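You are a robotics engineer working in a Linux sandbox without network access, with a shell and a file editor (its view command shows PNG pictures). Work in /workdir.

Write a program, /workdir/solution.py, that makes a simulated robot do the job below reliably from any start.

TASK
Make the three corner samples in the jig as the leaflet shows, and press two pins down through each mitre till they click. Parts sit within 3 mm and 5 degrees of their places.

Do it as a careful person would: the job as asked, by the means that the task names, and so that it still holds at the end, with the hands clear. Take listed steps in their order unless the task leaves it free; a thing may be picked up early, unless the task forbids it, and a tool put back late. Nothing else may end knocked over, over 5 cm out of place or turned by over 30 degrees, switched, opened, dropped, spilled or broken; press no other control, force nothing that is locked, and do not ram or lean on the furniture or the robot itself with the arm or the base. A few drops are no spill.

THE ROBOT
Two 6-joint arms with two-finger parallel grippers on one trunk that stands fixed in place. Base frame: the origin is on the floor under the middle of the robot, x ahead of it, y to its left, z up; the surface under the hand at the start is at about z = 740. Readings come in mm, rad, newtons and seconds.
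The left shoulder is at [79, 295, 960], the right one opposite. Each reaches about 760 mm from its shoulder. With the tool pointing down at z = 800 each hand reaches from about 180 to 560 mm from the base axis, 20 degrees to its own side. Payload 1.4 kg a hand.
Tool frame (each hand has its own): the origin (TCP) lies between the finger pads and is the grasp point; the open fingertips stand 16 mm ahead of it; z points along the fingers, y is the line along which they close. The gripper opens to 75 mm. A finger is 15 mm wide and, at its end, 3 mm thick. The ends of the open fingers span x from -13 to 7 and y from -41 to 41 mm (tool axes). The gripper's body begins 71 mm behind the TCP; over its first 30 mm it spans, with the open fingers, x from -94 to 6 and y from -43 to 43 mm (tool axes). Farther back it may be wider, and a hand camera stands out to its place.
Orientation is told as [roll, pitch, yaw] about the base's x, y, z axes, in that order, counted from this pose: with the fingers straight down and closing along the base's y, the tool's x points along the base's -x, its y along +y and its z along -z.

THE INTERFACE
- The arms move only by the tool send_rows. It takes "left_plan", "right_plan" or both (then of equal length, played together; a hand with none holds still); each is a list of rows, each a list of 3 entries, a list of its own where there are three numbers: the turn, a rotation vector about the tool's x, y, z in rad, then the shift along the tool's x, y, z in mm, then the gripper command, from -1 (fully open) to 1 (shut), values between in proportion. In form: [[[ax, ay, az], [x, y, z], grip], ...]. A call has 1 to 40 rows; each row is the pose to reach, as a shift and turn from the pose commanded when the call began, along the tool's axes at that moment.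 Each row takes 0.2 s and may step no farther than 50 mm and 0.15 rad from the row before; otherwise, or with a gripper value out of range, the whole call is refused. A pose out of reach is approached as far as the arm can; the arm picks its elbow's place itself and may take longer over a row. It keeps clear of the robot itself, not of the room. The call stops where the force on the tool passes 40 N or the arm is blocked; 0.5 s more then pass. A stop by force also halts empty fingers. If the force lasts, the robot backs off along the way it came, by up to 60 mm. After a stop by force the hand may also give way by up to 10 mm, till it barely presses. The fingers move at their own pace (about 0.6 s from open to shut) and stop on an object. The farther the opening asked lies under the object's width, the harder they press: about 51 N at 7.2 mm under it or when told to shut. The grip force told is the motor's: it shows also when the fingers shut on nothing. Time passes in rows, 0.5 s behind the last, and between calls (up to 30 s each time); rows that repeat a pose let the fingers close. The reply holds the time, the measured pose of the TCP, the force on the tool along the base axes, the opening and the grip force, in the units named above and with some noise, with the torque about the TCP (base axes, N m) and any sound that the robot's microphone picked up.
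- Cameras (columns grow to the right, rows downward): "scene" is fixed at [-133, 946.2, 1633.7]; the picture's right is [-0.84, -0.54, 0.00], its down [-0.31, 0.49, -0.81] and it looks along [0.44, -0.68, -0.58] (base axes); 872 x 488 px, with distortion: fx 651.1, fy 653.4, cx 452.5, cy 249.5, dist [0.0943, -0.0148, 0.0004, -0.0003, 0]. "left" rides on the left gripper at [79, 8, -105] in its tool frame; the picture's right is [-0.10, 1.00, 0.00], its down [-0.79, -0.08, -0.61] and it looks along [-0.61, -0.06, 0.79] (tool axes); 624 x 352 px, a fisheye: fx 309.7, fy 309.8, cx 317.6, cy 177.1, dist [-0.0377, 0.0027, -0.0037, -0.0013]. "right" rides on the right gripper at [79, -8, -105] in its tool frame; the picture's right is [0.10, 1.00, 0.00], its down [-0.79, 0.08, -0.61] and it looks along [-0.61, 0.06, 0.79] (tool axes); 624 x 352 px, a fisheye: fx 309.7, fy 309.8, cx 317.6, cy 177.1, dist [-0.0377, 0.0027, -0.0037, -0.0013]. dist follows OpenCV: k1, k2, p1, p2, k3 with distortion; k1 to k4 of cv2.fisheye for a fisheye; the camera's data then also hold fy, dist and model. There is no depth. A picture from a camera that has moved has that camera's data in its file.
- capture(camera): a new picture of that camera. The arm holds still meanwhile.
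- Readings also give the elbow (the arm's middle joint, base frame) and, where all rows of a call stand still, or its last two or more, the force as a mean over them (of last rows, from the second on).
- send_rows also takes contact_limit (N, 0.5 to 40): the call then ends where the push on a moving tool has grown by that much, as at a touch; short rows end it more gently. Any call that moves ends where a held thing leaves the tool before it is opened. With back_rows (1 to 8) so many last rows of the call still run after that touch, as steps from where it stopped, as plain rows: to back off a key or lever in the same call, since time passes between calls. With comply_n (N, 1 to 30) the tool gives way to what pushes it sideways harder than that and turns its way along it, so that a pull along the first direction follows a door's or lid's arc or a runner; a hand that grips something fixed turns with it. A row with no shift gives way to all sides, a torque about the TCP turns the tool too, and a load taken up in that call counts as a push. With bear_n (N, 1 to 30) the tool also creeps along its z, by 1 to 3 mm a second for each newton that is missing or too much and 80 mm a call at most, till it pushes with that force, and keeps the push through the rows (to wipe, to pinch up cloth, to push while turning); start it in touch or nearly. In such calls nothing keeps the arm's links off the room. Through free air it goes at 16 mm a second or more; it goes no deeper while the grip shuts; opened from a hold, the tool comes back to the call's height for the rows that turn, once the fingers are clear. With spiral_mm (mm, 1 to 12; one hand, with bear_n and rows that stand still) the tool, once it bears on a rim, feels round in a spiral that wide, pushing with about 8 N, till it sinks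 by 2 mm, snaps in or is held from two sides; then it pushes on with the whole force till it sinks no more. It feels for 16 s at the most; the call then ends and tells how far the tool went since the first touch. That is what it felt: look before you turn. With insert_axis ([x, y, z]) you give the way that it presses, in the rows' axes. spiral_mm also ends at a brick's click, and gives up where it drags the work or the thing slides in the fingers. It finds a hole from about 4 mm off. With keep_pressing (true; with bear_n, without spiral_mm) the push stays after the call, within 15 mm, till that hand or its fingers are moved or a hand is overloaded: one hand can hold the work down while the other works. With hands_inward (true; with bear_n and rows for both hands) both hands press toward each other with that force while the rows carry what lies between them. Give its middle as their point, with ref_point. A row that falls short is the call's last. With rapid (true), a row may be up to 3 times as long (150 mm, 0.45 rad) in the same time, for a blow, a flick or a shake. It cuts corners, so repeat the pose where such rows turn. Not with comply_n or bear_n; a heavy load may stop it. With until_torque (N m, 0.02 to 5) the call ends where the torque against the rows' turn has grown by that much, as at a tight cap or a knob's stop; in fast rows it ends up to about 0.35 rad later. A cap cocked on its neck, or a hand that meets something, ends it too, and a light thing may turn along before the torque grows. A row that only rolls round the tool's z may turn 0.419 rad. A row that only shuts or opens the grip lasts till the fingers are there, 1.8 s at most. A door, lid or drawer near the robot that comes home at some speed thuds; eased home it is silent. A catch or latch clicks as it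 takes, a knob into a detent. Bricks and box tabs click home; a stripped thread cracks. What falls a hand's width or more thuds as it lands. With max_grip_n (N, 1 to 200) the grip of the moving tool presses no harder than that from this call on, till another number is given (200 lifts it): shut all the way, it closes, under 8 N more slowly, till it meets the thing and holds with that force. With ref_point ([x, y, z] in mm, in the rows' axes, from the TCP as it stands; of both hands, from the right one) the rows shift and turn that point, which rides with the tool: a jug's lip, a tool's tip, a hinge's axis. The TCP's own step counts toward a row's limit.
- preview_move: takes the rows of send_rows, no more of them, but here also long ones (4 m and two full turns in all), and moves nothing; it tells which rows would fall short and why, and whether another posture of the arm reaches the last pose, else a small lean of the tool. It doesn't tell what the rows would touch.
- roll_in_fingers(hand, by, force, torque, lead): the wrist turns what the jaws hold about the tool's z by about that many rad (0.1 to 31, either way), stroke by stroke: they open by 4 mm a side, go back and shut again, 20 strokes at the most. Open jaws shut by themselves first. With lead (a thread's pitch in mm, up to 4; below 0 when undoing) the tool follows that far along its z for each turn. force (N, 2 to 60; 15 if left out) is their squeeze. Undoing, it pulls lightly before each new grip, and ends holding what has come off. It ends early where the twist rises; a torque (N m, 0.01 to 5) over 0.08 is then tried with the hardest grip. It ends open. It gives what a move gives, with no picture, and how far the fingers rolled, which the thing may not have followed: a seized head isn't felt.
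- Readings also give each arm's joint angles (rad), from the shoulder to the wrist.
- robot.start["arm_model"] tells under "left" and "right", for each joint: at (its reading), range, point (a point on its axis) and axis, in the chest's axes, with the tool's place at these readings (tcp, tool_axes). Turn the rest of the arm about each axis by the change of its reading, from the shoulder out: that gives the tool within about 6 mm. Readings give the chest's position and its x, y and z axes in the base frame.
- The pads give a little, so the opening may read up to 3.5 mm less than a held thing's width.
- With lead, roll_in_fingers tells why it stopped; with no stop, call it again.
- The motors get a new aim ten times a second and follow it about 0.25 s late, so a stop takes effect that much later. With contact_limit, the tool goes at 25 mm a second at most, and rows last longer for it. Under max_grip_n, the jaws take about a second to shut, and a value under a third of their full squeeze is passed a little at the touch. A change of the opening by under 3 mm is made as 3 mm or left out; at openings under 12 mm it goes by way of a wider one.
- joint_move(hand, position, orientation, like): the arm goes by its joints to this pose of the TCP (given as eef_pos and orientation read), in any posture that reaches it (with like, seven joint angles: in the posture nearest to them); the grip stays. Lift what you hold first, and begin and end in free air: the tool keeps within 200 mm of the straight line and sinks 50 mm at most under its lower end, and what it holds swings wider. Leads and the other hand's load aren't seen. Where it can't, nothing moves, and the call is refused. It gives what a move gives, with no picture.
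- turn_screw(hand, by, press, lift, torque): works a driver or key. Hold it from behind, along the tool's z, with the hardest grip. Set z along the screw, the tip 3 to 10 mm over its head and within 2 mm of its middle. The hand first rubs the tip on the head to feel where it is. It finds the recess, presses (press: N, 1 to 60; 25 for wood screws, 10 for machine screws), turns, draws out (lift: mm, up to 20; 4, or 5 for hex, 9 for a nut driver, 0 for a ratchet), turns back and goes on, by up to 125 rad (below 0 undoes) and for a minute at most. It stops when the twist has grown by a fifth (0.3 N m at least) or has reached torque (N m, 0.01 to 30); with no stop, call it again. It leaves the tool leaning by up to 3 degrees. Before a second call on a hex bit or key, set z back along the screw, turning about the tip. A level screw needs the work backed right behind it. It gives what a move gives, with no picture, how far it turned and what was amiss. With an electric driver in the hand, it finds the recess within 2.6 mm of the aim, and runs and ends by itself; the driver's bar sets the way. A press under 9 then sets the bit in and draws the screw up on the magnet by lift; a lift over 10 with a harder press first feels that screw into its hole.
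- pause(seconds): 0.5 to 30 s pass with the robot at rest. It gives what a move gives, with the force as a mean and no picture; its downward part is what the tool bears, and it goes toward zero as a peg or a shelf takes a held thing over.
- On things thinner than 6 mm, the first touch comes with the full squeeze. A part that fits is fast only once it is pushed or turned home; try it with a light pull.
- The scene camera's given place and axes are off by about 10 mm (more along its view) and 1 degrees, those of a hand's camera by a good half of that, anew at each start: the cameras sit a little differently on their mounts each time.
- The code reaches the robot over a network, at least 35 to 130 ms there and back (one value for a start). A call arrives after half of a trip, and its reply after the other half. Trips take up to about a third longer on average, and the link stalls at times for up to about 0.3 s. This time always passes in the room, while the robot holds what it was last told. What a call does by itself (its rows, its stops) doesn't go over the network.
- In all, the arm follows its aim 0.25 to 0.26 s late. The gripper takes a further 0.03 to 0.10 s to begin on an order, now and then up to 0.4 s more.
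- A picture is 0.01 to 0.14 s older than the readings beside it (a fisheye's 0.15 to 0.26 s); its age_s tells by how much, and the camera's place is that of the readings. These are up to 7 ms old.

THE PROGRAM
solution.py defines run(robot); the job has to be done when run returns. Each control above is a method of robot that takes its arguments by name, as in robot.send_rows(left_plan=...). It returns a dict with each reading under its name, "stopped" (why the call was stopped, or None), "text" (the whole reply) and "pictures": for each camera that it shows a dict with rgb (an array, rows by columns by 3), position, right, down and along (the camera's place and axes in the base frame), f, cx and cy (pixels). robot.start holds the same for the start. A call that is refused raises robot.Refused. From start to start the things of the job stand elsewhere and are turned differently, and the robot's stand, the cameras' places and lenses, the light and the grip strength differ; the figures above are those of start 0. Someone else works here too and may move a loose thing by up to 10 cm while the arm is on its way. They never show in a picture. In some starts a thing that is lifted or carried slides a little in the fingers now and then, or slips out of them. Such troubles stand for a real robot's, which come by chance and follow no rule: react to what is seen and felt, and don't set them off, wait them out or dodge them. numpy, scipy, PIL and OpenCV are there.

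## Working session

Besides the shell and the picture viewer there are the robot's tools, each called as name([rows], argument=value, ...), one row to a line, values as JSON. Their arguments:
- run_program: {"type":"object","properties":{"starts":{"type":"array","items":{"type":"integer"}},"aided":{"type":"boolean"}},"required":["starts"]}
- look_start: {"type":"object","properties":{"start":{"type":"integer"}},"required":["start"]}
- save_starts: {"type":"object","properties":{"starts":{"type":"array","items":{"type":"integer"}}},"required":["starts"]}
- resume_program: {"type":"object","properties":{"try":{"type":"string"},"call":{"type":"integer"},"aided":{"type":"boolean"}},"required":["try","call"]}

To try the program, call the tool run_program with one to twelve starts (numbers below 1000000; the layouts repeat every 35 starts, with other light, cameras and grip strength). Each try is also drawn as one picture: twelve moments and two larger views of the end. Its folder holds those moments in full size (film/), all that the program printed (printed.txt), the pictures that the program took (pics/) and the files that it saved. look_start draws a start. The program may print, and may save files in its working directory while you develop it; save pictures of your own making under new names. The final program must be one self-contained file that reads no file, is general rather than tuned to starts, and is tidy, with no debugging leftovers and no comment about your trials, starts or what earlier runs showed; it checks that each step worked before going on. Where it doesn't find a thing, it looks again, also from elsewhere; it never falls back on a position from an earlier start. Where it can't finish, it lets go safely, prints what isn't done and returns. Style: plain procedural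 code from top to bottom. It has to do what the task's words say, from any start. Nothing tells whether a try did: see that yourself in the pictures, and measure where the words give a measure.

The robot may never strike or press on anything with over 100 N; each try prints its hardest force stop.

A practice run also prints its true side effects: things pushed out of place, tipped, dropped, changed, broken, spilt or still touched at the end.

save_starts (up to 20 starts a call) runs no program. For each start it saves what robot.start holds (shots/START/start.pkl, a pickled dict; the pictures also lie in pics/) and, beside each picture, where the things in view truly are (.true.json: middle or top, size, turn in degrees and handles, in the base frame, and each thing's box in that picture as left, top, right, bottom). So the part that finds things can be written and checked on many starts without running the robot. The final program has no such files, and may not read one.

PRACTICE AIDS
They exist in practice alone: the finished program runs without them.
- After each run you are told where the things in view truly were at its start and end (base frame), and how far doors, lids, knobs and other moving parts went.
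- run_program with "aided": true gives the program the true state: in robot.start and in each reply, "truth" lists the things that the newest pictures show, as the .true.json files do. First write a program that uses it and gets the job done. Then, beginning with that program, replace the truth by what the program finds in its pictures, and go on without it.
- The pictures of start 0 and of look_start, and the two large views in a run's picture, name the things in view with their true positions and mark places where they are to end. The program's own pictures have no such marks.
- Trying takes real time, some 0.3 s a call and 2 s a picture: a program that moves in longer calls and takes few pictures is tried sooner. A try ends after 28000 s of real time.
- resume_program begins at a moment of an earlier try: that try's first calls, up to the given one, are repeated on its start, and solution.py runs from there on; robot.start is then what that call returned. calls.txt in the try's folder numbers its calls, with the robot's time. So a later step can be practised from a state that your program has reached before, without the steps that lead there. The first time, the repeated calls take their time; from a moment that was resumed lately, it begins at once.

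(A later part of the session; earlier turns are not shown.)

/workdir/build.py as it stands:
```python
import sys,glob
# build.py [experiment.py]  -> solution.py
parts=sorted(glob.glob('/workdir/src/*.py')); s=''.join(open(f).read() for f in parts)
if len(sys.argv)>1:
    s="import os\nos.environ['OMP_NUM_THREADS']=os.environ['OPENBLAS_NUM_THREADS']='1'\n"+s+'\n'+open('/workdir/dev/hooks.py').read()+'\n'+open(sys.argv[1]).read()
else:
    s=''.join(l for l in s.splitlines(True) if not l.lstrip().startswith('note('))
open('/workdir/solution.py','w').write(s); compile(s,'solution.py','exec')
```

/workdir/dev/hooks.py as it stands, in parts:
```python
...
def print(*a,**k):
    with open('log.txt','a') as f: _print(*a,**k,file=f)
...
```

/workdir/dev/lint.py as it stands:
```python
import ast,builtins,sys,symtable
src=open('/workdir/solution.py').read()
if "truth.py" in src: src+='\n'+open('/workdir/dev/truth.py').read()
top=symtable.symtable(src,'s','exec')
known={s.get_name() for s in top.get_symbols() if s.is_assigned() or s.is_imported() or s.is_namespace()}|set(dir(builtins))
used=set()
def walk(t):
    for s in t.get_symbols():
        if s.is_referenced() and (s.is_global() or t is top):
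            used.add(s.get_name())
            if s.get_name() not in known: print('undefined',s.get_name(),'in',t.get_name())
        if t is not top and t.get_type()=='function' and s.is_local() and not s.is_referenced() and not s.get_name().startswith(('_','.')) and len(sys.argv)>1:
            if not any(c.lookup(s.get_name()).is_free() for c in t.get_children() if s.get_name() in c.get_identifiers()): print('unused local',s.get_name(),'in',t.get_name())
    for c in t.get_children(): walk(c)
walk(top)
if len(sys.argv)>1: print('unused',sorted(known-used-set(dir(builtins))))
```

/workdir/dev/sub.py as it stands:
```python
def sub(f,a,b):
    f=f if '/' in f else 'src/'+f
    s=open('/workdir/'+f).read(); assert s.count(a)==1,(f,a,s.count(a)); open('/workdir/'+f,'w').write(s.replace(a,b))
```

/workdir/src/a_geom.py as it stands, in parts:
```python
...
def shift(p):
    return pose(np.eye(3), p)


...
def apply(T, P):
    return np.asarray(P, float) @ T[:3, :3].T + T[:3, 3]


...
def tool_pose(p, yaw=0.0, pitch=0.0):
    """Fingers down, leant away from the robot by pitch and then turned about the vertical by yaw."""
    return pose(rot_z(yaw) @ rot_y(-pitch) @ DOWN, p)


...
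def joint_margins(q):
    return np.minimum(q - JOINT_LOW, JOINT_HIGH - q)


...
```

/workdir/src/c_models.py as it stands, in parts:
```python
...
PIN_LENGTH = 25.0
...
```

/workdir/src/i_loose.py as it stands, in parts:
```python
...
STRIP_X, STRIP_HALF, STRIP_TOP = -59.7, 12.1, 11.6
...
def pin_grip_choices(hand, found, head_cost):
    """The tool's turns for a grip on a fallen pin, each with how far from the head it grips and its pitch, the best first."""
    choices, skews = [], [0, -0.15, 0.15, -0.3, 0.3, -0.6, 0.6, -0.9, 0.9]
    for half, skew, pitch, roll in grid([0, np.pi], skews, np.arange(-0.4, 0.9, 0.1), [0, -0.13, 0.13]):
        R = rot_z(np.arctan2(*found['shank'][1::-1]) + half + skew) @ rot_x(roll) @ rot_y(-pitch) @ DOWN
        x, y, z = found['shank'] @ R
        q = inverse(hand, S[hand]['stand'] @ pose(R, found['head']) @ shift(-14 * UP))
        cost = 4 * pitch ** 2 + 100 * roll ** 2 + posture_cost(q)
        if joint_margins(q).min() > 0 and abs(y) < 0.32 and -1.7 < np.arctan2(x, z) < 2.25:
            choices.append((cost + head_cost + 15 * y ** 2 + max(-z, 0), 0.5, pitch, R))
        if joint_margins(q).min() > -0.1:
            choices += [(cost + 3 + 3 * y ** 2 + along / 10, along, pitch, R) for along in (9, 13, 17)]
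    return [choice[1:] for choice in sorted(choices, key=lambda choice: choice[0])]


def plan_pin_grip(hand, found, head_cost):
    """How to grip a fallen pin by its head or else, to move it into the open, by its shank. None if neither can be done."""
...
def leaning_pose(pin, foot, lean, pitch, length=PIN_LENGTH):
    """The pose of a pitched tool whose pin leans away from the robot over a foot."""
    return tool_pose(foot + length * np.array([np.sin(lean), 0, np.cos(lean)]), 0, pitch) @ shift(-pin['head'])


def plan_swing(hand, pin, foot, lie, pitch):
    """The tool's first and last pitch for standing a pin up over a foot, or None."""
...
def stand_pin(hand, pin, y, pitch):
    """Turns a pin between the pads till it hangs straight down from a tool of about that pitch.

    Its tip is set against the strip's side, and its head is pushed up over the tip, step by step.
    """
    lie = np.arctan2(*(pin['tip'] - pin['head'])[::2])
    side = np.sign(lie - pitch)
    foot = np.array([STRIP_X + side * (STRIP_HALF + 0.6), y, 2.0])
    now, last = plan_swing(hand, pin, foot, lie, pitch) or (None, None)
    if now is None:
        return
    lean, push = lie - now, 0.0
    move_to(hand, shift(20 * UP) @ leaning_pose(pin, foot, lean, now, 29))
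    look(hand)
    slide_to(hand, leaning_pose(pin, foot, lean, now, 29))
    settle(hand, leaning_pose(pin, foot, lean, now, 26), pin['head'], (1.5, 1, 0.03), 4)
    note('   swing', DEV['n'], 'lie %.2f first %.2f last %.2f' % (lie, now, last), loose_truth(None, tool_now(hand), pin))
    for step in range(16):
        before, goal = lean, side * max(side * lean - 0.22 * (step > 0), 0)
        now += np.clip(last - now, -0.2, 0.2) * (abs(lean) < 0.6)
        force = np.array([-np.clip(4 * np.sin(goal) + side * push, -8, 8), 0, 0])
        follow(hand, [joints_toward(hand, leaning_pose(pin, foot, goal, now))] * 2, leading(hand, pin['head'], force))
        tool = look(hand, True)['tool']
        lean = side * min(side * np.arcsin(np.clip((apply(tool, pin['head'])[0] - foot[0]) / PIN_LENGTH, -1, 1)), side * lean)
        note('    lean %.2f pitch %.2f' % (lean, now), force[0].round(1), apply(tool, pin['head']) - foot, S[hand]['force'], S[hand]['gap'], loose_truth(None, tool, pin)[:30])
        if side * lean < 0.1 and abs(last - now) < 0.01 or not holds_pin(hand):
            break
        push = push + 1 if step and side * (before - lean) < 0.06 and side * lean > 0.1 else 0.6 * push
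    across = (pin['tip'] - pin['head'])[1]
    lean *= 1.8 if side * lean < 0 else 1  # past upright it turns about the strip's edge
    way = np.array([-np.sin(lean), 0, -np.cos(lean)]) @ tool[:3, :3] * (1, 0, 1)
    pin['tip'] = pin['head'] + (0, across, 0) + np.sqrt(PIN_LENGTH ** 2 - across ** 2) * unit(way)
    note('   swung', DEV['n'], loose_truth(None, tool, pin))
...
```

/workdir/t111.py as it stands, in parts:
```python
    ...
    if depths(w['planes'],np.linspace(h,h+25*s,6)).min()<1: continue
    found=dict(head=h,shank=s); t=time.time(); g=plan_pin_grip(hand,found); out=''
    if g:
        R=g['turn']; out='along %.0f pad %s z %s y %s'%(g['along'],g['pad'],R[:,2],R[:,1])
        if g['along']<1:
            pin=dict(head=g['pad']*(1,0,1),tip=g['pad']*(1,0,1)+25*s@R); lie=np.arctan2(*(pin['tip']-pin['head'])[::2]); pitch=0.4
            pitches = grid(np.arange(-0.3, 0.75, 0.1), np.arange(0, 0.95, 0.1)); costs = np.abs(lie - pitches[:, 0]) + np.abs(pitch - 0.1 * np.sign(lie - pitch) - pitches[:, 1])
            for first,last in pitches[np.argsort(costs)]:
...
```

```bash
cd /workdir && cat > tmp/ed.py <<'EOF'
import sys; sys.path.insert(0,'dev')
from sub import sub
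sub('src/i_loose.py',"""        lean = side * min(side * np.arcsin(np.clip((apply(tool, pin['head'])[0] - foot[0]) / PIN_LENGTH, -1, 1)), side * lean)
""","""        away = np.clip(side * (apply(tool, pin['head'])[0] - foot[0]) / PIN_LENGTH, -1, 1)
        lean = side * min(np.arcsin(away), side * before + 0.08)
""")
sub('src/i_loose.py',"    if now is None:\n","    if now is None or abs(lie - pitch) < 0.15:\n")
s=open('t111.py').read()
s=s[:s.index("            pitches = grid")]+'''            side=np.sign(lie-pitch); p=plan_swing(hand,pin,np.array([STRIP_X+side*12.7,60,2.]),lie,pitch)
            out+=' lie %.2f'%lie+(' first %.1f last %.1f theta0 %.0f'%(*p,np.degrees(abs(lie-p[0]))) if p else ' NO SWING')
    print(h.round(),s[:2],'%.1fs'%(time.time()-t),out or None,flush=True)
'''
s=s.replace("plan_pin_grip(hand,found)","plan_pin_grip(hand,found,0)").replace("pitch=0.4","pitch=float(sys.argv[3])").replace("'along %.0f pad %s z %s y %s'%(g['along'],g['pad'],R[:,2],R[:,1])","'along %.0f pitch %.1f roll %.1f'%(g['along'],np.arccos(-R[2,2]),R[2,1])")
open('t111.py','w').write(s)
EOF
python tmp/ed.py; ls -d runs/040_*; python build.py exp/e22.py; (python t111.py 264 26 0.2 > tmp/a.txt &  python t111.py 265 26 0.6 > tmp/b.txt; wait); sed -E 's/ +/ /g; s/\[ /[/g' tmp/a.txt tmp/b.txt
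```

```text
runs/040_start246
runs/040_start247
runs/040_start255
runs/040_start257
runs/040_start259
runs/040_start264
runs/040_start265
runs/040_start266
runs/040_start267
runs/040_start270
runs/040_start273
runs/040_start276
[380. -86. 749.]
[-4. 19. 1.] [0.12 -0.99] 0.3s along 0 pitch 0.1 roll 0.1 lie -1.55 first -0.2 last 0.2 theta0 77
[-63. 125. 1.] [-0.39 0.92] 0.2s along 0 pitch 0.4 roll 0.0 lie 1.97 first 0.8 last 0.2 theta0 67
[-7. 69. 1.] [0.13 0.99] 0.1s along 0 pitch 0.2 roll 0.0 lie 1.37 first 0.8 last 0.2 theta0 33
[34. -11. 13.] [-0.4 0.92] 3.8s along 9 pitch 0.8 roll 0.0
[33. 112. 13.] [-0.98 -0.21] 1.6s along 13 pitch 0.3 roll 0.0
[-43. 72. 13.] [-0.65 0.76] 0.2s along 0 pitch 0.0 roll 0.0 lie 1.57 first 0.8 last 0.2 theta0 44
[-63. 86. 13.] [0.48 0.88] 0.1s along 0 pitch 0.0 roll 0.0 lie 1.57 first 0.8 last 0.2 theta0 44
[-14. 158. 1.] [0.74 -0.67] 0.2s along 0 pitch 0.6 roll 0.0 lie -0.97 first -0.2 last 0.2 theta0 44
[29. 86. 13.] [0.39 0.92] 12.2s None
[-7. 28. 1.] [0.77 -0.64] 0.3s along 0 pitch 0.7 roll 0.0 lie -0.87 first -0.2 last 0.2 theta0 38
[-9. 132. 1.] [-0.77 0.64] 0.5s along 0 pitch 0.6 roll 0.0 lie 2.17 first 0.8 last 0.2 theta0 79
[-43. 43. 1.] [0.9 0.43] 2.1s along 17 pitch 0.1 roll 0.0
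[-14. 69. 1.] [0.52 -0.85] 0.2s along 0 pitch 0.6 roll 0.0 lie -0.97 first -0.2 last 0.2 theta0 44
[26. 106. 13.] [-0.14 -0.99] 2.7s along 9 pitch 0.4 roll 0.0
[-27. 78. 1.] [-0.59 -0.81] 0.1s along 0 pitch 0.1 roll 0.0 lie -1.67 first -0.3 last 0.2 theta0 79
[-23. 25. 1.] [-0.32 -0.95] 0.1s along 0 pitch 0.0 roll 0.0 lie -1.57 first -0.2 last 0.2 theta0 79
[-12. 113. 1.] [0.3 -0.95] 0.2s along 0 pitch 0.0 roll 0.0 lie -1.57 first -0.2 last 0.2 theta0 79
[-37. 50. 13.] [-0.93 0.36] 0.1s along 0 pitch 0.3 roll 0.0 lie 1.87 first 0.8 last 0.2 theta0 61
[-67. 130. 1.] [0.69 0.73] 0.1s along 0 pitch 0.0 roll 0.0 lie 1.57 first 0.8 last 0.2 theta0 44
[-11. 71. 1.] [-0.96 0.28] 0.3s along 0 pitch 0.6 roll 0.0 lie 2.17 first 0.8 last 0.2 theta0 79
[-34. 141. 1.] [0.73 0.69] 0.1s along 0 pitch 0.0 roll 0.0 lie 1.57 first 0.8 last 0.2 theta0 44
[532. -34. 749.]
[-4. 19. 1.] [0.12 -0.99] 0.2s along 0 pitch 0.4 roll 0.1 lie -1.17 first -0.1 last 0.6 theta0 61
[-63. 125. 1.] [-0.39 0.92] 0.1s along 0 pitch 0.4 roll 0.0 lie 1.97 first 0.8 last 0.6 theta0 67
[-7. 69. 1.] [0.13 0.99] 0.1s along 0 pitch 0.1 roll 0.1 lie 1.57 first 0.8 last 0.6 theta0 44
[34. -11. 13.] [-0.4 0.92] 1.1s along 9 pitch 0.8 roll 0.0
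[33. 112. 13.] [-0.98 -0.21] 0.8s along 13 pitch 0.6 roll 0.0
[-43. 72. 13.] [-0.65 0.76] 0.2s along 0 pitch 0.3 roll -0.1 lie 1.87 first 0.8 last 0.6 theta0 61
[-63. 86. 13.] [0.48 0.88] 0.1s along 0 pitch 0.0 roll 0.0 lie 1.57 first 0.8 last 0.6 theta0 44
[-14. 158. 1.] [0.74 -0.67] 0.2s along 0 pitch 0.6 roll 0.0 lie -0.97 first -0.1 last 0.6 theta0 50
[29. 86. 13.] [0.39 0.92] 4.6s None
[-7. 28. 1.] [0.77 -0.64] 0.2s along 0 pitch 0.7 roll 0.0 lie -0.87 first -0.1 last 0.6 theta0 44
[-9. 132. 1.] [-0.77 0.64] 0.2s along 0 pitch 0.6 roll 0.0 lie 2.17 first 0.8 last 0.6 theta0 79
[-43. 43. 1.] [0.9 0.43] 1.3s along 17 pitch 0.1 roll 0.0
[-14. 69. 1.] [0.52 -0.85] 0.2s along 0 pitch 0.6 roll 0.0 lie -0.97 first -0.1 last 0.6 theta0 50
[26. 106. 13.] [-0.14 -0.99] 1.1s along 9 pitch 0.4 roll 0.0
[-27. 78. 1.] [-0.59 -0.81] 0.4s along 0 pitch 0.1 roll 0.0 lie -1.67 NO SWING
[-23. 25. 1.] [-0.32 -0.95] 0.1s along 0 pitch 0.4 roll 0.0 lie -1.17 first -0.1 last 0.6 theta0 61
[-12. 113. 1.] [0.3 -0.95] 0.2s along 0 pitch 0.5 roll 0.0 lie -1.07 first -0.1 last 0.6 theta0 56
[-37. 50. 13.] [-0.93 0.36] 0.1s along 0 pitch 0.3 roll 0.0 lie 1.87 first 0.8 last 0.6 theta0 61
[-67. 130. 1.] [0.69 0.73] 0.1s along 0 pitch 0.0 roll 0.0 lie -1.57 first -0.1 last 0.6 theta0 84
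[-11. 71. 1.] [-0.96 0.28] 0.2s along 0 pitch 0.6 roll 0.0 lie 2.17 first 0.8 last 0.6 theta0 79
[-34. 141. 1.] [0.73 0.69] 0.1s along 0 pitch 0.1 roll 0.0 lie 1.47 first 0.8 last 0.6 theta0 38
```

```bash
cd /workdir && cat > tmp/ed.py <<'EOF'
import sys; sys.path.insert(0,'dev')
from sub import sub
sub('src/i_loose.py',"""        if joint_margins(q).min() > 0 and abs(y) < 0.32 and -1.7 < np.arctan2(x, z) < 2.25:
            choices.append((cost + head_cost + 15 * y ** 2 + max(-z, 0), 0.5, pitch, R))
""","""        lean = abs(np.arctan2(x, z) - 0.33) - 0.47  # what the arm can't take off the pin's lean
        if joint_margins(q).min() > 0 and abs(y) < 0.32 and lean < 1.46:
            choices.append((cost + head_cost + 15 * y ** 2 + 8 * max(lean - 1, 0) ** 2, 0.5, pitch, R))
""")
sub('src/i_loose.py',"""    return tool_pose(foot + length * np.array([np.sin(lean), 0, np.cos(lean)]), 0, pitch) @ shift(-pin['head'])
""","""    head = foot + (length * np.sin(lean), 0, max(PIN_LENGTH * np.cos(lean), 4.5))
    return tool_pose(head, 0, pitch) @ shift(-pin['head'])
""")
sub('src/i_loose.py',"foot[0]) / PIN_LENGTH, -1, 1)","foot[0]) / (PIN_LENGTH - 0.7), -1, 1)")
sub('src/i_loose.py',"side * before + 0.08)","side * before + 0.08, abs(start))")
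sub('src/i_loose.py',"    lean, push = lie - now, 0.0\n","    start, lean, push = lie - now, lie - now, 0.0\n")
EOF
python tmp/ed.py; python build.py exp/e22.py; python dev/lint.py; python t111.py 265 10 0.6 | tail -4
```

```text
[-43.  72.  13.] [-0.65  0.76] 0.2s along 0 pitch 0.3 roll -0.1 lie 1.87 first 0.8 last 0.6 theta0 61
[-63.  86.  13.] [0.48 0.88] 0.1s along 0 pitch 0.0 roll 0.0 lie 1.57 first 0.8 last 0.6 theta0 44
[-14. 158.   1.] [ 0.74 -0.67] 0.2s along 0 pitch 0.6 roll 0.0 lie -0.97 first -0.1 last 0.6 theta0 50
[29. 86. 13.] [0.39 0.92] 4.3s None
```

run_program(starts=[320,332,347,338,339,345,318,322,323,326], aided=true)

```text
start 320: the program ran to its end; ended at 660 s after 342 calls; force stops 0; side effects: none; picture: runs/042_start320/film.png
truly, at the start (base frame, mm): upright sample leg middle [391.0, 330.0, 799.0], turned -84.0 degrees; lying sample leg middle [287.0, -26.0, 764.0], turned 120.0 degrees; upright sample leg middle [267.0, 296.0, 799.0], turned 176.0 degrees; lying sample leg middle [279.0, 125.0, 764.0], turned 142.0 degrees; upright sample leg middle [330.0, 487.0, 799.0], turned -54.0 degrees; lying sample leg middle [297.0, -124.0, 764.0], turned -5.0 degrees; corner sample job board middle [430.0, 68.0, 757.0], turned -90.0 degrees; pinning jig middle [490.0, 68.0, 798.0], turned -90.0 degrees; keepsake button middle [283.0, 588.0, 750.0], turned -90.0 degrees
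truly, at the end (base frame, mm): upright sample leg middle [391.0, 330.0, 799.0], turned -84.0 degrees; lying sample leg middle [287.0, -26.0, 764.0], turned 120.0 degrees; upright sample leg middle [267.0, 296.0, 799.0], turned 176.0 degrees; lying sample leg middle [279.0, 125.0, 764.0], turned 142.0 degrees; upright sample leg middle [330.0, 487.0, 799.0], turned -54.0 degrees; lying sample leg middle [297.0, -124.0, 764.0], turned -5.0 degrees; corner pin middle [295.0, 224.0, 750.0], turned -70.0 degrees; corner pin middle [332.0, -99.0, 750.0], turned -108.0 degrees; corner sample job board middle [430.0, 68.0, 757.0], turned -90.0 degrees; pinning jig middle [490.0, 68.0, 798.0], turned -90.0 degrees; keepsake button middle [283.0, 588.0, 750.0], turned -90.0 degrees; peg holder middle [283.0, 648.0, 744.0], turned -90.0 degrees; keepsake plate middle [283.0, 688.0, 750.0], turned -90.0 degrees; leaflet middle [724.0, -5.0, 873.0], turned -89.0 degrees
[1, 0, 1] t 660 pics 81

start 332: the program ran to its end; ended at 441 s after 212 calls; force stops 0; side effects: none; picture: runs/042_start332/film.png
truly, at the start (base frame, mm): upright sample leg middle [390.0, 322.0, 799.0], turned -43.0 degrees; lying sample leg middle [342.0, -426.0, 764.0], turned -24.0 degrees; upright sample leg middle [462.0, 257.0, 799.0], turned -32.0 degrees; lying sample leg middle [300.0, 8.0, 764.0], turned 96.0 degrees; upright sample leg middle [406.0, 190.0, 799.0], turned 36.0 degrees; lying sample leg middle [329.0, -138.0, 764.0], turned 76.0 degrees; corner sample job board middle [430.0, -32.0, 757.0], turned -90.0 degrees; pinning jig middle [490.0, -32.0, 798.0], turned -90.0 degrees; keepsake button middle [283.0, 488.0, 750.0], turned -90.0 degrees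; peg holder middle [283.0, 548.0, 744.0], turned -90.0 degrees; keepsake plate middle [283.0, 588.0, 750.0], turned -90.0 degrees
truly, at the end (base frame, mm): upright sample leg middle [390.0, 322.0, 799.0], turned -43.0 degrees; lying sample leg middle [342.0, -426.0, 764.0], turned -24.0 degrees; upright sample leg middle [462.0, 257.0, 799.0], turned -32.0 degrees; lying sample leg middle [300.0, 8.0, 764.0], turned 96.0 degrees; upright sample leg middle [406.0, 190.0, 799.0], turned 36.0 degrees; lying sample leg middle [329.0, -138.0, 764.0], turned 76.0 degrees; corner pin middle [325.0, 144.0, 750.0], turned -32.0 degrees; corner pin middle [370.0, 28.0, 761.0], turned -90.0 degrees; corner pin middle [465.0, 22.0, 762.0], turned 30.0 degrees; corner pin middle [370.0, -52.0, 761.0], turned -90.0 degrees; corner pin middle [370.0, -92.0, 761.0], turned -90.0 degrees; corner pin middle [439.0, -111.0, 750.0], turned -166.0 degrees; corner sample job board middle [430.0, -32.0, 757.0], turned -90.0 degrees; pinning jig middle [490.0, -32.0, 798.0], turned -90.0 degrees; keepsake button middle [283.0, 488.0, 750.0], turned -90.0 degrees; peg holder middle [283.0, 548.0, 744.0], turned -90.0 degrees
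[0, 1, 0] t 440 pics 50

start 347: the program ran to its end; ended at 666 s after 437 calls; force stops 0; side effects: none; picture: runs/042_start347/film.png
truly, at the start (base frame, mm): upright sample leg middle [252.0, 400.0, 799.0], turned 12.0 degrees; lying sample leg middle [338.0, -343.0, 764.0], turned 79.0 degrees; upright sample leg middle [492.0, 439.0, 799.0], turned 144.0 degrees; lying sample leg middle [408.0, -352.0, 764.0], turned 77.0 degrees; upright sample leg middle [472.0, 278.0, 799.0], turned 110.0 degrees; lying sample leg middle [226.0, -343.0, 764.0], turned -94.0 degrees; pinning jig middle [440.0, 18.0, 798.0], turned -90.0 degrees; corner sample job board middle [380.0, 18.0, 757.0], turned -90.0 degrees
truly, at the end (base frame, mm): upright sample leg middle [252.0, 400.0, 799.0], turned 12.0 degrees; lying sample leg middle [338.0, -343.0, 764.0], turned 79.0 degrees; upright sample leg middle [492.0, 439.0, 799.0], turned 144.0 degrees; lying sample leg middle [408.0, -352.0, 764.0], turned 77.0 degrees; upright sample leg middle [472.0, 278.0, 799.0], turned 110.0 degrees; lying sample leg middle [226.0, -343.0, 764.0], turned -94.0 degrees; corner pin middle [254.0, 165.0, 750.0], turned 153.0 degrees; corner pin middle [320.0, 78.0, 761.0], turned -90.0 degrees; corner pin middle [264.0, 155.0, 750.0], turned 7.0 degrees; corner pin middle [320.0, -2.0, 761.0], turned -90.0 degrees; corner pin middle [320.0, -42.0, 761.0], turned -90.0 degrees; corner pin middle [269.0, -155.0, 750.0], turned 120.0 degrees; corner sample job board middle [380.0, 18.0, 757.0], turned -90.0 degrees; pinning jig middle [440.0, 18.0, 798.0], turned -90.0 degrees
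[1, 1, 1] t 666 pics 111

start 338: the program ran to its end; ended at 1226 s after 871 calls; force stops 0; side effects: none; picture: runs/042_start338/film.png
truly, at the start (base frame, mm): upright sample leg middle [307.0, 207.0, 799.0], turned -158.0 degrees; lying sample leg middle [505.0, -513.0, 764.0], turned 83.0 degrees; upright sample leg middle [518.0, 245.0, 799.0], turned -72.0 degrees; lying sample leg middle [254.0, -320.0, 764.0], turned -90.0 degrees; upright sample leg middle [194.0, 127.0, 790.0], turned -171.0 degrees; lying sample leg middle [340.0, -523.0, 764.0], turned -179.0 degrees; pinning jig middle [440.0, -132.0, 798.0], turned -90.0 degrees; corner sample job board middle [380.0, -132.0, 757.0], turned -90.0 degrees; keepsake button middle [233.0, 388.0, 750.0], turned -90.0 degrees
truly, at the end (base frame, mm): upright sample leg middle [307.0, 207.0, 799.0], turned -158.0 degrees; lying sample leg middle [506.0, -513.0, 764.0], turned 83.0 degrees; upright sample leg middle [518.0, 245.0, 799.0], turned -72.0 degrees; lying sample leg middle [268.0, -319.0, 759.0], turned -82.0 degrees; upright sample leg middle [194.0, 127.0, 790.0], turned -171.0 degrees; lying sample leg middle [340.0, -523.0, 764.0], turned -179.0 degrees; corner pin middle [320.0, -32.0, 761.0], turned -90.0 degrees; corner pin middle [320.0, -72.0, 761.0], turned -90.0 degrees; corner pin middle [348.0, -120.0, 750.0], turned 87.0 degrees; corner sample job board middle [380.0, -132.0, 757.0], turned -90.0 degrees; pinning jig middle [440.0, -132.0, 798.0], turned -90.0 degrees
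[1, 1] t 1226 pics 194

start 339: the program ran to its end; ended at 796 s after 485 calls; force stops 0; side effects: none; picture: runs/042_start339/film.png
truly, at the start (base frame, mm): upright sample leg middle [563.0, 279.0, 799.0], turned 113.0 degrees; lying sample leg middle [501.0, -286.0, 764.0], turned -124.0 degrees; upright sample leg middle [446.0, 231.0, 799.0], turned -159.0 degrees; lying sample leg middle [287.0, -192.0, 764.0], turned -158.0 degrees; upright sample leg middle [342.0, 382.0, 799.0], turned -47.0 degrees; lying sample leg middle [269.0, -299.0, 764.0], turned -61.0 degrees; corner sample job board middle [430.0, -32.0, 757.0], turned -90.0 degrees; pinning jig middle [490.0, -32.0, 798.0], turned -90.0 degrees; keepsake button middle [283.0, 488.0, 750.0], turned -90.0 degrees
truly, at the end (base frame, mm): upright sample leg middle [563.0, 279.0, 799.0], turned 113.0 degrees; lying sample leg middle [501.0, -286.0, 764.0], turned -124.0 degrees; upright sample leg middle [446.0, 231.0, 799.0], turned -159.0 degrees; lying sample leg middle [287.0, -192.0, 764.0], turned -158.0 degrees; upright sample leg middle [342.0, 382.0, 799.0], turned -47.0 degrees; lying sample leg middle [269.0, -299.0, 764.0], turned -61.0 degrees; corner pin middle [370.0, 68.0, 761.0], turned -90.0 degrees; corner pin middle [370.0, 28.0, 761.0], turned -90.0 degrees; corner pin middle [395.0, -12.0, 750.0], turned -85.0 degrees; corner pin middle [370.0, -52.0, 761.0], turned -90.0 degrees; corner pin middle [370.0, -92.0, 761.0], turned -90.0 degrees; corner pin middle [370.0, -132.0, 761.0], turned -90.0 degrees; corner sample job board middle [430.0, -32.0, 757.0], turned -90.0 degrees; pinning jig middle [491.0, -32.0, 798.0], turned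 -90.0 degrees; leaflet middle [738.0, -151.0, 873.0], turned -85.0 degrees
[0] t 796 pics 110

start 345: the program ran to its end; ended at 734 s after 518 calls; force stops 0; side effects: none; picture: runs/042_start345/film.png
truly, at the start (base frame, mm): upright sample leg middle [346.0, 56.0, 799.0], turned 43.0 degrees; lying sample leg middle [376.0, -420.0, 764.0], turned -93.0 degrees; upright sample leg middle [462.0, 132.0, 799.0], turned -31.0 degrees; lying sample leg middle [278.0, -318.0, 764.0], turned 6.0 degrees; upright sample leg middle [412.0, 140.0, 799.0], turned 96.0 degrees; lying sample leg middle [303.0, -433.0, 764.0], turned -120.0 degrees; pinning jig middle [490.0, -132.0, 798.0], turned -90.0 degrees; corner sample job board middle [430.0, -132.0, 757.0], turned -90.0 degrees; leaflet middle [717.0, -182.0, 873.0], turned -88.0 degrees
truly, at the end (base frame, mm): upright sample leg middle [346.0, 56.0, 799.0], turned 43.0 degrees; lying sample leg middle [376.0, -420.0, 764.0], turned -93.0 degrees; upright sample leg middle [462.0, 133.0, 799.0], turned -31.0 degrees; lying sample leg middle [278.0, -318.0, 764.0], turned 6.0 degrees; upright sample leg middle [413.0, 140.0, 799.0], turned 96.0 degrees; lying sample leg middle [304.0, -433.0, 764.0], turned -120.0 degrees; corner pin middle [294.0, 30.0, 750.0], turned -92.0 degrees; corner pin middle [370.0, -72.0, 761.0], turned -90.0 degrees; corner pin middle [331.0, -299.0, 750.0], turned 97.0 degrees; corner pin middle [320.0, -291.0, 750.0], turned -79.0 degrees; corner sample job board middle [430.0, -132.0, 757.0], turned -90.0 degrees; pinning jig middle [491.0, -132.0, 798.0], turned -90.0 degrees; keepsake button middle [283.0, 388.0, 750.0], turned -90.0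 degrees; keepsake plate middle [283.0, 488.0, 750.0], turned -90.0 degrees; peg holder middle [283.0, 448.0, 744.0], turned -90.0 degrees; leaflet middle [717.0, -182.0, 873.0], turned -88.0 degrees
[1, 1, 1] t 734 pics 113

start 318: the program ran to its end; ended at 734 s after 412 calls; force stops 0; side effects: sample pin on the floor; picture: runs/042_start318/film.png
truly, at the start (base frame, mm): upright sample leg middle [438.0, 243.0, 799.0], turned 161.0 degrees; lying sample leg middle [399.0, -464.0, 764.0], turned 98.0 degrees; upright sample leg middle [680.0, 213.0, 799.0], turned -102.0 degrees; lying sample leg middle [376.0, -330.0, 764.0], turned -33.0 degrees; upright sample leg middle [562.0, 206.0, 799.0], turned 130.0 degrees; lying sample leg middle [527.0, -373.0, 764.0], turned 148.0 degrees; corner sample job board middle [530.0, -132.0, 757.0], turned -90.0 degrees; pinning jig middle [590.0, -132.0, 798.0], turned -90.0 degrees; keepsake button middle [383.0, 388.0, 750.0], turned -90.0 degrees
truly, at the end (base frame, mm): upright sample leg middle [438.0, 243.0, 799.0], turned 161.0 degrees; lying sample leg middle [399.0, -464.0, 764.0], turned 98.0 degrees; upright sample leg middle [680.0, 213.0, 799.0], turned -102.0 degrees; lying sample leg middle [376.0, -330.0, 764.0], turned -33.0 degrees; upright sample leg middle [562.0, 206.0, 799.0], turned 130.0 degrees; lying sample leg middle [527.0, -373.0, 764.0], turned 148.0 degrees; corner pin middle [470.0, -72.0, 761.0], turned -90.0 degrees; corner pin middle [455.0, -114.0, 750.0], turned -14.0 degrees; corner pin middle [470.0, -152.0, 761.0], turned -90.0 degrees; corner pin middle [470.0, -192.0, 761.0], turned -90.0 degrees; corner pin middle [478.0, -283.0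, 750.0], turned -101.0 degrees; corner sample job board middle [530.0, -132.0, 757.0], turned -90.0 degrees; pinning jig middle [590.0, -132.0, 798.0], turned -90.0 degrees; keepsake button middle [383.0, 388.0, 750.0], turned -90.0 degrees; peg holder middle [383.0, 448.0, 744.0], turned -90.0 degrees; keepsake plate middle [383.0, 488.0, 750.0], turned -90.0 degrees
[0, 1, 0] t 734 pics 91

start 322: the program ran to its end; ended at 684 s after 330 calls; force stops 0; side effects: none; picture: runs/042_start322/film.png
truly, at the start (base frame, mm): upright sample leg middle [397.0, 283.0, 799.0], turned -171.0 degrees; lying sample leg middle [628.0, -58.0, 764.0], turned 101.0 degrees; upright sample leg middle [615.0, 188.0, 799.0], turned 90.0 degrees; lying sample leg middle [350.0, -57.0, 764.0], turned 138.0 degrees; upright sample leg middle [638.0, 143.0, 799.0], turned 116.0 degrees; lying sample leg middle [345.0, -265.0, 764.0], turned 104.0 degrees; corner sample job board middle [480.0, 18.0, 757.0], turned -90.0 degrees; pinning jig middle [540.0, 18.0, 798.0], turned -90.0 degrees; keepsake button middle [333.0, 538.0, 750.0], turned -90.0 degrees
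truly, at the end (base frame, mm): upright sample leg middle [397.0, 283.0, 799.0], turned -171.0 degrees; lying sample leg middle [628.0, -58.0, 764.0], turned 101.0 degrees; upright sample leg middle [615.0, 188.0, 799.0], turned 90.0 degrees; lying sample leg middle [350.0, -57.0, 764.0], turned 138.0 degrees; upright sample leg middle [638.0, 143.0, 799.0], turned 116.0 degrees; lying sample leg middle [345.0, -265.0, 764.0], turned 104.0 degrees; corner pin middle [329.0, 92.0, 750.0], turned -3.0 degrees; pinning jig middle [541.0, 17.0, 798.0], turned -90.0 degrees; corner sample job board middle [480.0, 18.0, 757.0], turned -90.0 degrees; leaflet middle [776.0, -50.0, 873.0], turned -93.0 degrees
[1, 0] t 684 pics 88

start 323: the program ran to its end; ended at 642 s after 395 calls; force stops 0; side effects: none; picture: runs/042_start323/film.png
truly, at the start (base frame, mm): upright sample leg middle [359.0, 413.0, 799.0], turned -13.0 degrees; lying sample leg middle [327.0, -280.0, 764.0], turned -106.0 degrees; upright sample leg middle [457.0, 241.0, 799.0], turned 117.0 degrees; lying sample leg middle [447.0, -306.0, 764.0], turned -53.0 degrees; upright sample leg middle [453.0, 307.0, 799.0], turned 81.0 degrees; lying sample leg middle [584.0, -174.0, 758.0], turned 31.0 degrees; corner sample job board middle [480.0, 68.0, 757.0], turned -90.0 degrees; pinning jig middle [540.0, 68.0, 798.0], turned -90.0 degrees
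truly, at the end (base frame, mm): upright sample leg middle [360.0, 413.0, 799.0], turned -13.0 degrees; lying sample leg middle [327.0, -280.0, 764.0], turned -106.0 degrees; upright sample leg middle [457.0, 241.0, 799.0], turned 117.0 degrees; lying sample leg middle [447.0, -306.0, 764.0], turned -53.0 degrees; upright sample leg middle [453.0, 307.0, 799.0], turned 81.0 degrees; lying sample leg middle [584.0, -174.0, 758.0], turned 31.0 degrees; corner pin middle [421.0, 215.0, 750.0], turned 85.0 degrees; corner pin middle [420.0, 128.0, 761.0], turned -90.0 degrees; corner pin middle [373.0, 213.0, 750.0], turned 46.0 degrees; corner pin middle [420.0, 48.0, 761.0], turned -90.0 degrees; corner pin middle [420.0, 8.0, 761.0], turned -90.0 degrees; corner pin middle [420.0, -32.0, 761.0], turned -90.0 degrees; corner sample job board middle [480.0, 68.0, 757.0], turned -90.0 degrees; pinning jig middle [540.0, 68.0, 798.0], turned -90.0 degrees; leaflet middle [780.0, 78.0, 873.0], turned -96.0 degrees
[1, 1] t 642 pics 96

start 326: the program crashed; ended at 0 s after 0 calls; force stops 0; side effects: none; picture: runs/042_start326/film.png
truly, at the start (base frame, mm): upright sample leg middle [464.0, 343.0, 799.0], turned 99.0 degrees; lying sample leg middle [695.0, -407.0, 764.0], turned 126.0 degrees; upright sample leg middle [681.0, 368.0, 799.0], turned -108.0 degrees; lying sample leg middle [408.0, -239.0, 764.0], turned -96.0 degrees; upright sample leg middle [398.0, 195.0, 799.0], turned 106.0 degrees; lying sample leg middle [406.0, -97.0, 764.0], turned 78.0 degrees; keepsake button middle [383.0, 488.0, 750.0], turned -90.0 degrees; peg holder middle [383.0, 548.0, 744.0], turned -90.0 degrees; keepsake plate middle [383.0, 588.0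, 750.0], turned -90.0 degrees
truly, at the end (base frame, mm): upright sample leg middle [464.0, 343.0, 799.0], turned 99.0 degrees; lying sample leg middle [695.0, -407.0, 764.0], turned 126.0 degrees; upright sample leg middle [681.0, 368.0, 799.0], turned -108.0 degrees; lying sample leg middle [408.0, -239.0, 764.0], turned -96.0 degrees; upright sample leg middle [398.0, 195.0, 799.0], turned 106.0 degrees; lying sample leg middle [406.0, -97.0, 764.0], turned 78.0 degrees; keepsake button middle [383.0, 488.0, 750.0], turned -90.0 degrees; peg holder middle [383.0, 548.0, 744.0], turned -90.0 degrees; keepsake plate middle [383.0, 588.0, 750.0], turned -90.0 degrees
Traceback (most recent call last):
  File "solution.py", line 2594, in run
    start_dev(robot); begin(robot); survey()
    ~~~~~~~~~^^^^^^^
  File "solution.py", line 2571, in start_dev
    if th: DEV.update(aided=True,B=inv(truth_board(th)))
                                       ~~~~~~~~~~~^^^^
  File "<string>", line 14, in truth_board
IndexError: list index out of range
```

```bash
cd /workdir; for s in 320 347 345; do echo == $s; grep -E "DROP|light|slow|shut|swing|lean|swung|RESULT|STOP| tip " runs/042_start$s/log.txt | sed -E 's/ +/ /g; s/\[ /[/g; s/array//g; s/ along [-0-9.]+//' | cut -c1-140; done
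```

```text
== 320
DROP 0 [4.85 136.63 135.21] left pitch 0.10 t 122
light False
 slow 2.9 22.5 [-1.58 0.46 3.45]
 shut 2.9 22.2 [-1.55 -0. 15.22] [0.98 -0.08 0.16]
 swing 27 lie 1.41 first 0.60 last 0.10 | true [-35. 102. 32.] t45 d [-3.4 -2.4 -21.6] est t47
 lean 0.66 pitch 0.60 -2.9 [14.9 1.48 17.63] [3.14 -0.61 0.95] 2.9 | true [-41. 101. 10.] t35 d 
 lean 0.31 pitch 0.60 -1.7 [7.34 1.95 21.13] [1.89 -0.3 -0.23] 2.9 | true [-44. 101. 12.] t16 d 
 lean 0.17 pitch 0.40 -0.3 [4.11 1.02 26.16] [-0.84 0.24 0.23] 2.9 | true [-46. 101. 17.] t8 d [
 lean 0.21 pitch 0.20 -0.0 [5.15 -0.07 26.99] [-1.35 0.29 0.06] 2.9 | true [-45. 100. 18.] t11 d 
 lean 0.02 pitch 0.10 -1.0 [0.46 1.02 26.09] [-0.48 0.2 0.19] 2.9 | true [-47. 101. 17.] t2 d [
 swung 32 | true [-47. 101. 17.] t2 d [0.2 -1.1 -1.4] est t5
 tip 33 [-2.07 -1.11] 27
RESULT 2.9 head [-1.55 -0. 15.22] tip [1.55 -2.09 39.94] -> [0.24 -1.4 40.04] | true [-58. 102. 83.] t3 d [1. -0.2 -1.4] est t4 t 233
DROP 2 [21.33 35.54 138.72] left pitch 0.20 t 261
light False
 slow 0.0 0.1 [-0.69 0.36 2.94]
 shut 0.0 0.0 [8.41 0. 14.86] [0.63 -0.56 -0.54]
DROP 5 [-35.4 -98.16 104.51] right pitch 0.30 t 465
light True
 slow 1.3 6.9 [-0.17 -0.25 2.67]
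 shut 1.3 6.8 [1.05 0. 15.58] [0.97 -0.23 0.07]
 slow 2.9 18.6 [-1.13 -1.38 2.64]
 shut 2.9 18.7 [0.49 -0. 14.55] [1. 0.08 0.02]
 swing 74 lie 1.55 first 0.70 last 0.30 | true [-36. -99. 29.] t47 d [-1.7 0.3 -18.3] est t50
 lean 0.75 pitch 0.70 -3.0 [16.53 -0.68 15.95] [2.7 0.5 1.91] 2.9 | true [-39. -100. 9.] t43
 lean 0.40 pitch 0.70 -2.0 [9.49 0.42 20.51] [1.53 1. -0.62] 2.9 | true [-43. -99. 12.] t24 d 
 lean 0.17 pitch 0.50 -0.7 [4.13 -0.01 25.02] [-0.91 -1.02 0.61] 2.9 | true [-45. -99. 15.] t11 d 
 lean 0.17 pitch 0.30 -0.0 [4.2 -0.08 25.92] [-1.31 -1.07 0.35] 2.9 | true [-45. -99. 16.] t11 d 
 lean 0.01 pitch 0.30 -1.0 [0.16 -0.69 25.47] [0.9 -0.04 0.06] 2.9 | true [-47. -100. 15.] t2 
 swung 79 | true [-47. -100. 15.] t2 d [0.1 0.4 0. ] est t5
 tip 80 [-1.42 2.17] 37
RESULT 2.9 head [0.49 -0. 14.55] tip [7.94 2.08 38.32] -> [7. 0.97 38.6 ] | true [-57. -115. 74.] t2 d [-0.2 -0.4 -0.4] est t3 t 652
== 347
DROP 0 [-44.78 108.59 93.74] left pitch 0.10 t 128
light False
 slow 0.6 20.9 [-1.22 0.82 4.86]
 shut 0.6 20.9 [-1.16 -0. 16.56] [0.97 0.21 0.12]
 slow 3.4 8.0 [-0.57 0.24 4.63]
 shut 2.5 50.1 [4.73 -0. 15.55] [-0.89 -0.2 0.41]
 swing 38 lie -1.13 first -0.20 last 0.10 | true [-84. 100. 28.] t52 d [-0.1 -1.9 -18.3] est t54
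 lean -0.93 pitch -0.20 3.2 [-19.61 -0.41 15.27] [-4.43 1.66 1.23] 2.5 | true [-81. 100. 8.] t49 d 
 lean -0.62 pitch -0.20 2.6 [-14.18 -0.99 19.76] [-3.33 0.31 1.21] 2.5 | true [-79. 99. 11.] t32 d 
 lean -0.28 pitch -0.20 1.6 [-6.77 -0.68 22.98] [-2.42 0.4 0.02] 2.5 | true [-75. 100. 12.] t13 d 
 lean -0.16 pitch -0.00 0.2 [-3.84 0.03 24.89] [1.24 -0.62 -0.59] 2.5 | true [-74. 100. 14.] t5 d [
 lean -0.07 pitch 0.10 0.0 [-1.8 0.39 25.27] [1.54 -0.65 -0.34] 2.5 | true [-73. 101. 15.] t3 d [
 swung 43 | true [-73. 101. 15.] t3 d [-0.3 -3.1 0.1] est t12
 tip 44 [-2.56 -8.75] 17
RESULT 2.5 head [4.73 -0. 15.55] tip [5.21 -5.02 40.04] -> [4.85 -0.44 40.88] | true [-57. 106. 82.] t3 d [-0.6 -0.4 0.2] est t6 t 306
DROP 5 [-55.1 -99.63 81.13] right pitch 0.20 t 338
light False
 slow 3.4 7.7 [-0.69 -0.6 2.86]
 shut 2.5 50.7 [0.61 -0. 15.16] [0.99 0.11 0.06]
 swing 58 lie 1.52 first 0.80 last 0.20 | true [-37. -101. 33.] t43 d [-0.3 2.4 -21.3] est t41
 lean 0.72 pitch 0.80 -2.6 [16.81 0.57 19.68] [3.79 0.19 -0.16] 2.5 | true [-40. -100. 13.] t39
 STOP right None right hand out of reach, approached as far as the arm can: row 1 (row 1: the arm would meet the robot's body; short by 5.0 
 lean 0.72 pitch 0.80 -1.9 [16.75 0.6 19.71] [2.9 0.6 -0.3] 2.5 | true [-40. -100. 13.] t39
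 STOP right None right hand out of reach, approached as far as the arm can: row 1 (row 1: the arm would meet the robot's body; short by 22.0
 lean 0.72 pitch 0.80 -2.9 [16.73 0.6 19.71] [4. 0.7 -1.9] 2.5 | true [-40. -100. 13.] t39
 STOP right None right hand out of reach, approached as far as the arm can: row 1 (row 1: the arm would meet the robot's body; short by 28.0
 lean 0.72 pitch 0.80 -3.9 [16.68 0.64 19.73] [3.3 0.4 -0.5] 2.5 | true [-40. -100. 13.] t39
 STOP right None right hand out of reach, approached as far as the arm can: row 1 (row 1: the arm would meet the robot's body; short by 34.0
 lean 0.72 pitch 0.80 -4.9 [16.63 0.66 19.75] [3.3 -0.1 0.3] 2.5 | true [-40. -100. 13.] t39
 STOP right None right hand out of reach, approached as far as the arm can: row 1 (row 1: the arm would meet the robot's body; short by 39.0
 lean 0.72 pitch 0.80 -5.9 [16.59 0.68 19.76] [3.6 0.5 -0.8] 2.5 | true [-40. -100. 13.] t39
 STOP right None right hand out of reach, approached as far as the arm can: row 1 (row 1: the arm would meet the robot's body; short by 24.0
 lean 0.72 pitch 0.80 -6.9 [16.54 0.7 19.78] [4.3 0.4 -0.2] 2.5 | true [-40. -100. 13.] t39
 STOP right None right hand out of reach, approached as far as the arm can: row 1 (row 1: the arm would meet the robot's body; short by 26.0
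 lean 0.72 pitch 0.80 -7.9 [16.37 0.73 19.9 ] [3.1 -0.3 -1. ] 2.5 | true [-40. -100. 13.] t38
 STOP right None right hand out of reach, approached as far as the arm can: row 1 (row 1: the arm would meet the robot's body; short by 27.0
 lean 0.72 pitch 0.80 -8.0 [16.35 0.74 19.91] [2.7 0.5 0.1] 2.5 | true [-40. -100. 13.] t38
 STOP right None right hand out of reach, approached as far as the arm can: row 1 (row 1: the arm would meet the robot's body; short by 27.0
 lean 0.72 pitch 0.80 -8.0 [16.32 0.75 19.92] [3.9 0.9 -0.8] 2.5 | true [-40. -100. 13.] t38
 STOP right None right hand out of reach, approached as far as the arm can: row 1 (row 1: the arm would meet the robot's body; short by 26.0
 lean 0.72 pitch 0.80 -8.0 [16.25 0.77 19.94] [3.8 0.4 -0.9] 2.5 | true [-40. -100. 13.] t38
 STOP right None right hand out of reach, approached as far as the arm can: row 1 (row 1: the arm would meet the robot's body; short by 27.0
 lean 0.72 pitch 0.80 -8.0 [16.24 0.77 19.95] [2.4 0.1 0. ] 2.5 | true [-40. -100. 13.] t37
 STOP right None right hand out of reach, approached as far as the arm can: row 1 (row 1: the arm would meet the robot's body; short by 27.0
 lean 0.72 pitch 0.80 -8.0 [16.19 0.81 19.97] [3. 0.7 0.4] 2.5 | true [-40. -100. 13.] t37
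 STOP right None right hand out of reach, approached as far as the arm can: row 1 (row 1: the arm would meet the robot's body; short by 27.0
 lean 0.72 pitch 0.80 -8.0 [16.14 0.81 19.98] [3.9 -0.4 -1.8] 2.5 | true [-40. -100. 13.] t37
 STOP right None right hand out of reach, approached as far as the arm can: row 1 (row 1: the arm would meet the robot's body; short by 26.0
 lean 0.72 pitch 0.80 -8.0 [16.11 0.82 19.99] [2.7 0.8 0.3] 2.5 | true [-40. -100. 13.] t37
 STOP right None right hand out of reach, approached as far as the arm can: row 1 (row 1: the arm would meet the robot's body; short by 26.0
 lean 0.72 pitch 0.80 -8.0 [16.05 0.85 20.02] [2.8 0.7 -0.1] 2.5 | true [-40. -100. 13.] t37
 swung 74 | true [-40. -100. 13.] t37 d [0.9 2.2 -0.4] est t41
 STOP right None right hand out of reach, approached as far as the arm can: row 2 (row 2: the arm would meet the robot's body; short by 9.0 
 tip 75 [2.11 6.76] 100
RESULT 2.8 head [0.61 -0. 15.16] tip [25.42 2.74 16.49] -> [26.15 -0.19 18.36] | true [-37. -108. 69.] t53 d [-1.3 -0.8 2.5] est t72 t 438
DROP 2 [-41.25 23.58 97.9 ] left pitch 0.20 t 471
light False
 slow 0.8 14.0 [0.05 -0.03 3.73]
 shut 0.8 14.0 [-0.85 -0. 16.05] [-0.99 0.13 -0.07]
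 slow 3.4 8.0 [-0.38 0.44 4.68]
 shut 2.5 49.8 [4.75 -0. 15.36] [-0.95 0.09 0.31]
 swing 102 lie -1.25 first -0.20 last 0.20 | true [-90. 20. 28.] t58 d [6.1 0.9 -19.7] est t60
 lean -0.98 pitch -0.20 3.5 [-20.14 -0.22 12.32] [-4.72 1.66 0.85] 2.5 | true [-83. 21. 8.] t58 d 
 lean -0.67 pitch -0.20 2.7 [-15.02 -0.72 18.66] [-2.8 0.02 -0.79] 2.5 | true [-80. 20. 11.] t39 d 
 lean -0.39 pitch -0.20 1.7 [-9.3 -0.94 23.65] [-2.71 0.92 0.51] 2.5 | true [-77. 20. 14.] t24 d 
 lean -0.40 pitch -0.00 0.7 [-9.55 0.43 23.44] [0.18 -0.48 -0.68] 2.5 | true [-77. 21. 14.] t24 d 
 lean -0.19 pitch 0.20 1.7 [-4.68 0.36 25.18] [-0.37 -0.34 -0.85] 2.5 | true [-75. 21. 15.] t12 d 
 lean -0.17 pitch 0.20 0.6 [-4.09 0.81 25.79] [-2.68 0.71 0.58] 2.5 | true [-74. 22. 16.] t11 d 
 lean -0.02 pitch 0.20 1.6 [-0.37 0.64 25.57] [-2.52 0.17 0.89] 2.8 | true [-73. 22. 15.] t5 d [
 swung 109 | true [-73. 22. 15.] t5 d [0.4 -0.2 0.1] est t5
 tip 110 [0.9 1.19] 31
RESULT 2.8 head [4.75 -0. 15.36] tip [9.31 2.19 39.85] -> [9.92 1.67 39.83] | true [-57. 28. 79.] t5 d [0.4 0.5 -0.4] est t4 t 658
== 345
DROP 0 [34.78 153.53 138.07] left pitch 0.30 t 129
light True
 slow 2.9 24.8 [-0.93 0.76 0.91]
 shut 2.9 25.2 [5.35 0. 13.49] [-0.72 -0.16 0.68]
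 swing 31 lie -0.81 first -0.20 last 0.30 | true [-80. 100. 36.] t67 d [-1.3 -1.4 -23.1] est t36
 lean -0.24 pitch -0.20 2.3 [-5.67 -3.31 22.42] [-2.17 1.95 0.53] 2.9 | true [-67. 96. 19.] t71 d 
 lean -0.03 pitch -0.00 0.1 [-0.83 -0.49 25.38] [1.6 -1.27 -0.8 ] 3.4 | true [-62. 99. 26.] t91 d 
 lean 0.05 pitch 0.20 0.0 [1.12 -0.6 25.45] [1.23 -1.72 -0.55] 3.4 | true [-60. 99. 29.] t102 d
 lean 0.01 pitch 0.30 0.0 [0.2 -1. 25.34] [1.47 -1.79 -0.18] 3.4 | true [-61. 98. 30.] t108 d
 swung 35 | true [-61. 98. 30.] t108 d [-11.4 -1. -15. ] est t9
 tip 36 [-12.77 -2.58] 2
 tip 37 [-10.05 7.66] 2
RESULT 2.7 head [5.35 0. 13.49] tip [13.03 -4.02 36.94] -> [13.03 -4.02 36.94] | true [-47. 125. 109.] t108 d [-11. 5.5 -14. ] est t9 t 259
DROP 5 [-28.2 -97.62 112.06] right pitch 0.20 t 292
light False
 slow 3.2 7.2 [-0.59 -0.69 3.71]
 shut 2.6 49.7 [4.03 -0. 14.74] [-0.7 0.07 0.71]
 swing 52 lie -0.78 first -0.20 last 0.20 | true [-80. -99. 32.] t36 d [-3.1 -0.2 -17.8] est t33
 lean 0.21 pitch -0.00 2.2 [4.99 2.21 21.93] [1.77 0.12 -0.63] 2.6 | true [-56. -97. 21.] t77 d 
 lean 0.13 pitch 0.20 0.0 [1.11 -0.81 25.77] [1.08 -0.1 -0.57] 2.6 | true [-60. -100. 27.] t84
 swung 54 | true [-60. -100. 27.] t84 d [-14.1 0.1 -11.4] est t14
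 tip 55 [1.71 -7.41] 1
 tip 56 [-2.93 -7.99] 1
RESULT 2.6 head [4.03 -0. 14.74] tip [14.44 1.85 37.4 ] -> [14.44 1.85 37.4 ] | true [-50. -106. 114.] t84 d [-15. -1.9 -10.5] est t14 t 391
DROP 2 [32.98 37.76 138.31] right pitch 0.30 t 416
light True
 slow 0.0 0.1 [-1.52 -0.94 3.96]
 shut 0.0 0.1 [7.3 0. 19.86] [0.85 -0.19 -0.5 ]
 slow 1.2 7.9 [-1.61 -0.53 3.17]
 shut 1.2 7.2 [4.53 0. 16.19] [0.86 -0.11 -0.5 ]
 slow 3.2 7.5 [-1.15 -0.72 3.34]
 shut 3.4 7.6 [5.36 0. 15.09] [0.86 -0.01 -0.51]
 swing 105 lie 2.11 first 0.80 last 0.30 | true [-30. 20. 28.] t78 d [-3.1 -1. -23.3] est t75
 lean 1.18 pitch 0.80 -3.9 [22.5 -2.19 5.4 ] [3.74 1.2 -0.48] 3.2 | true [-35. 19. 5.] t74 d 
 lean 0.77 pitch 0.80 -3.3 [16.87 -4.59 12.08] [2.83 -0.35 0.27] 3.2 | true [-38. 18. 8.] t52 d 
 lean 0.38 pitch 0.80 -2.1 [8.92 -2.61 18.5 ] [1.7 0.7 0.23] 3.2 | true [-42. 19. 11.] t28 d 
 lean 0.04 pitch 0.60 -0.6 [0.86 0.01 23.45] [-0.13 0.03 -0.96] 3.2 | true [-45. 20. 14.] t7 d [
 lean 0.02 pitch 0.40 -0.0 [0.58 0.46 25.66] [-1.22 -0.87 0.39] 3.2 | true [-46. 21. 16.] t7 d [
 lean 0.02 pitch 0.30 -0.0 [0.4 0.03 25.18] [-1.08 -0.53 0.29] 3.2 | true [-46. 21. 16.] t7 d [
 swung 111 | true [-46. 21. 16.] t7 d [-0.8 -1.1 -1.3] est t1
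 tip 112 [-2.29 -1.39] 37
RESULT 2.7 head [5.36 0. 15.09] tip [13.27 -0.27 38.8 ] -> [12.01 0.47 39.08] | true [-60. 16. 79.] t6 d [-0.8 -0.9 -0.4] est t2 t 726
```

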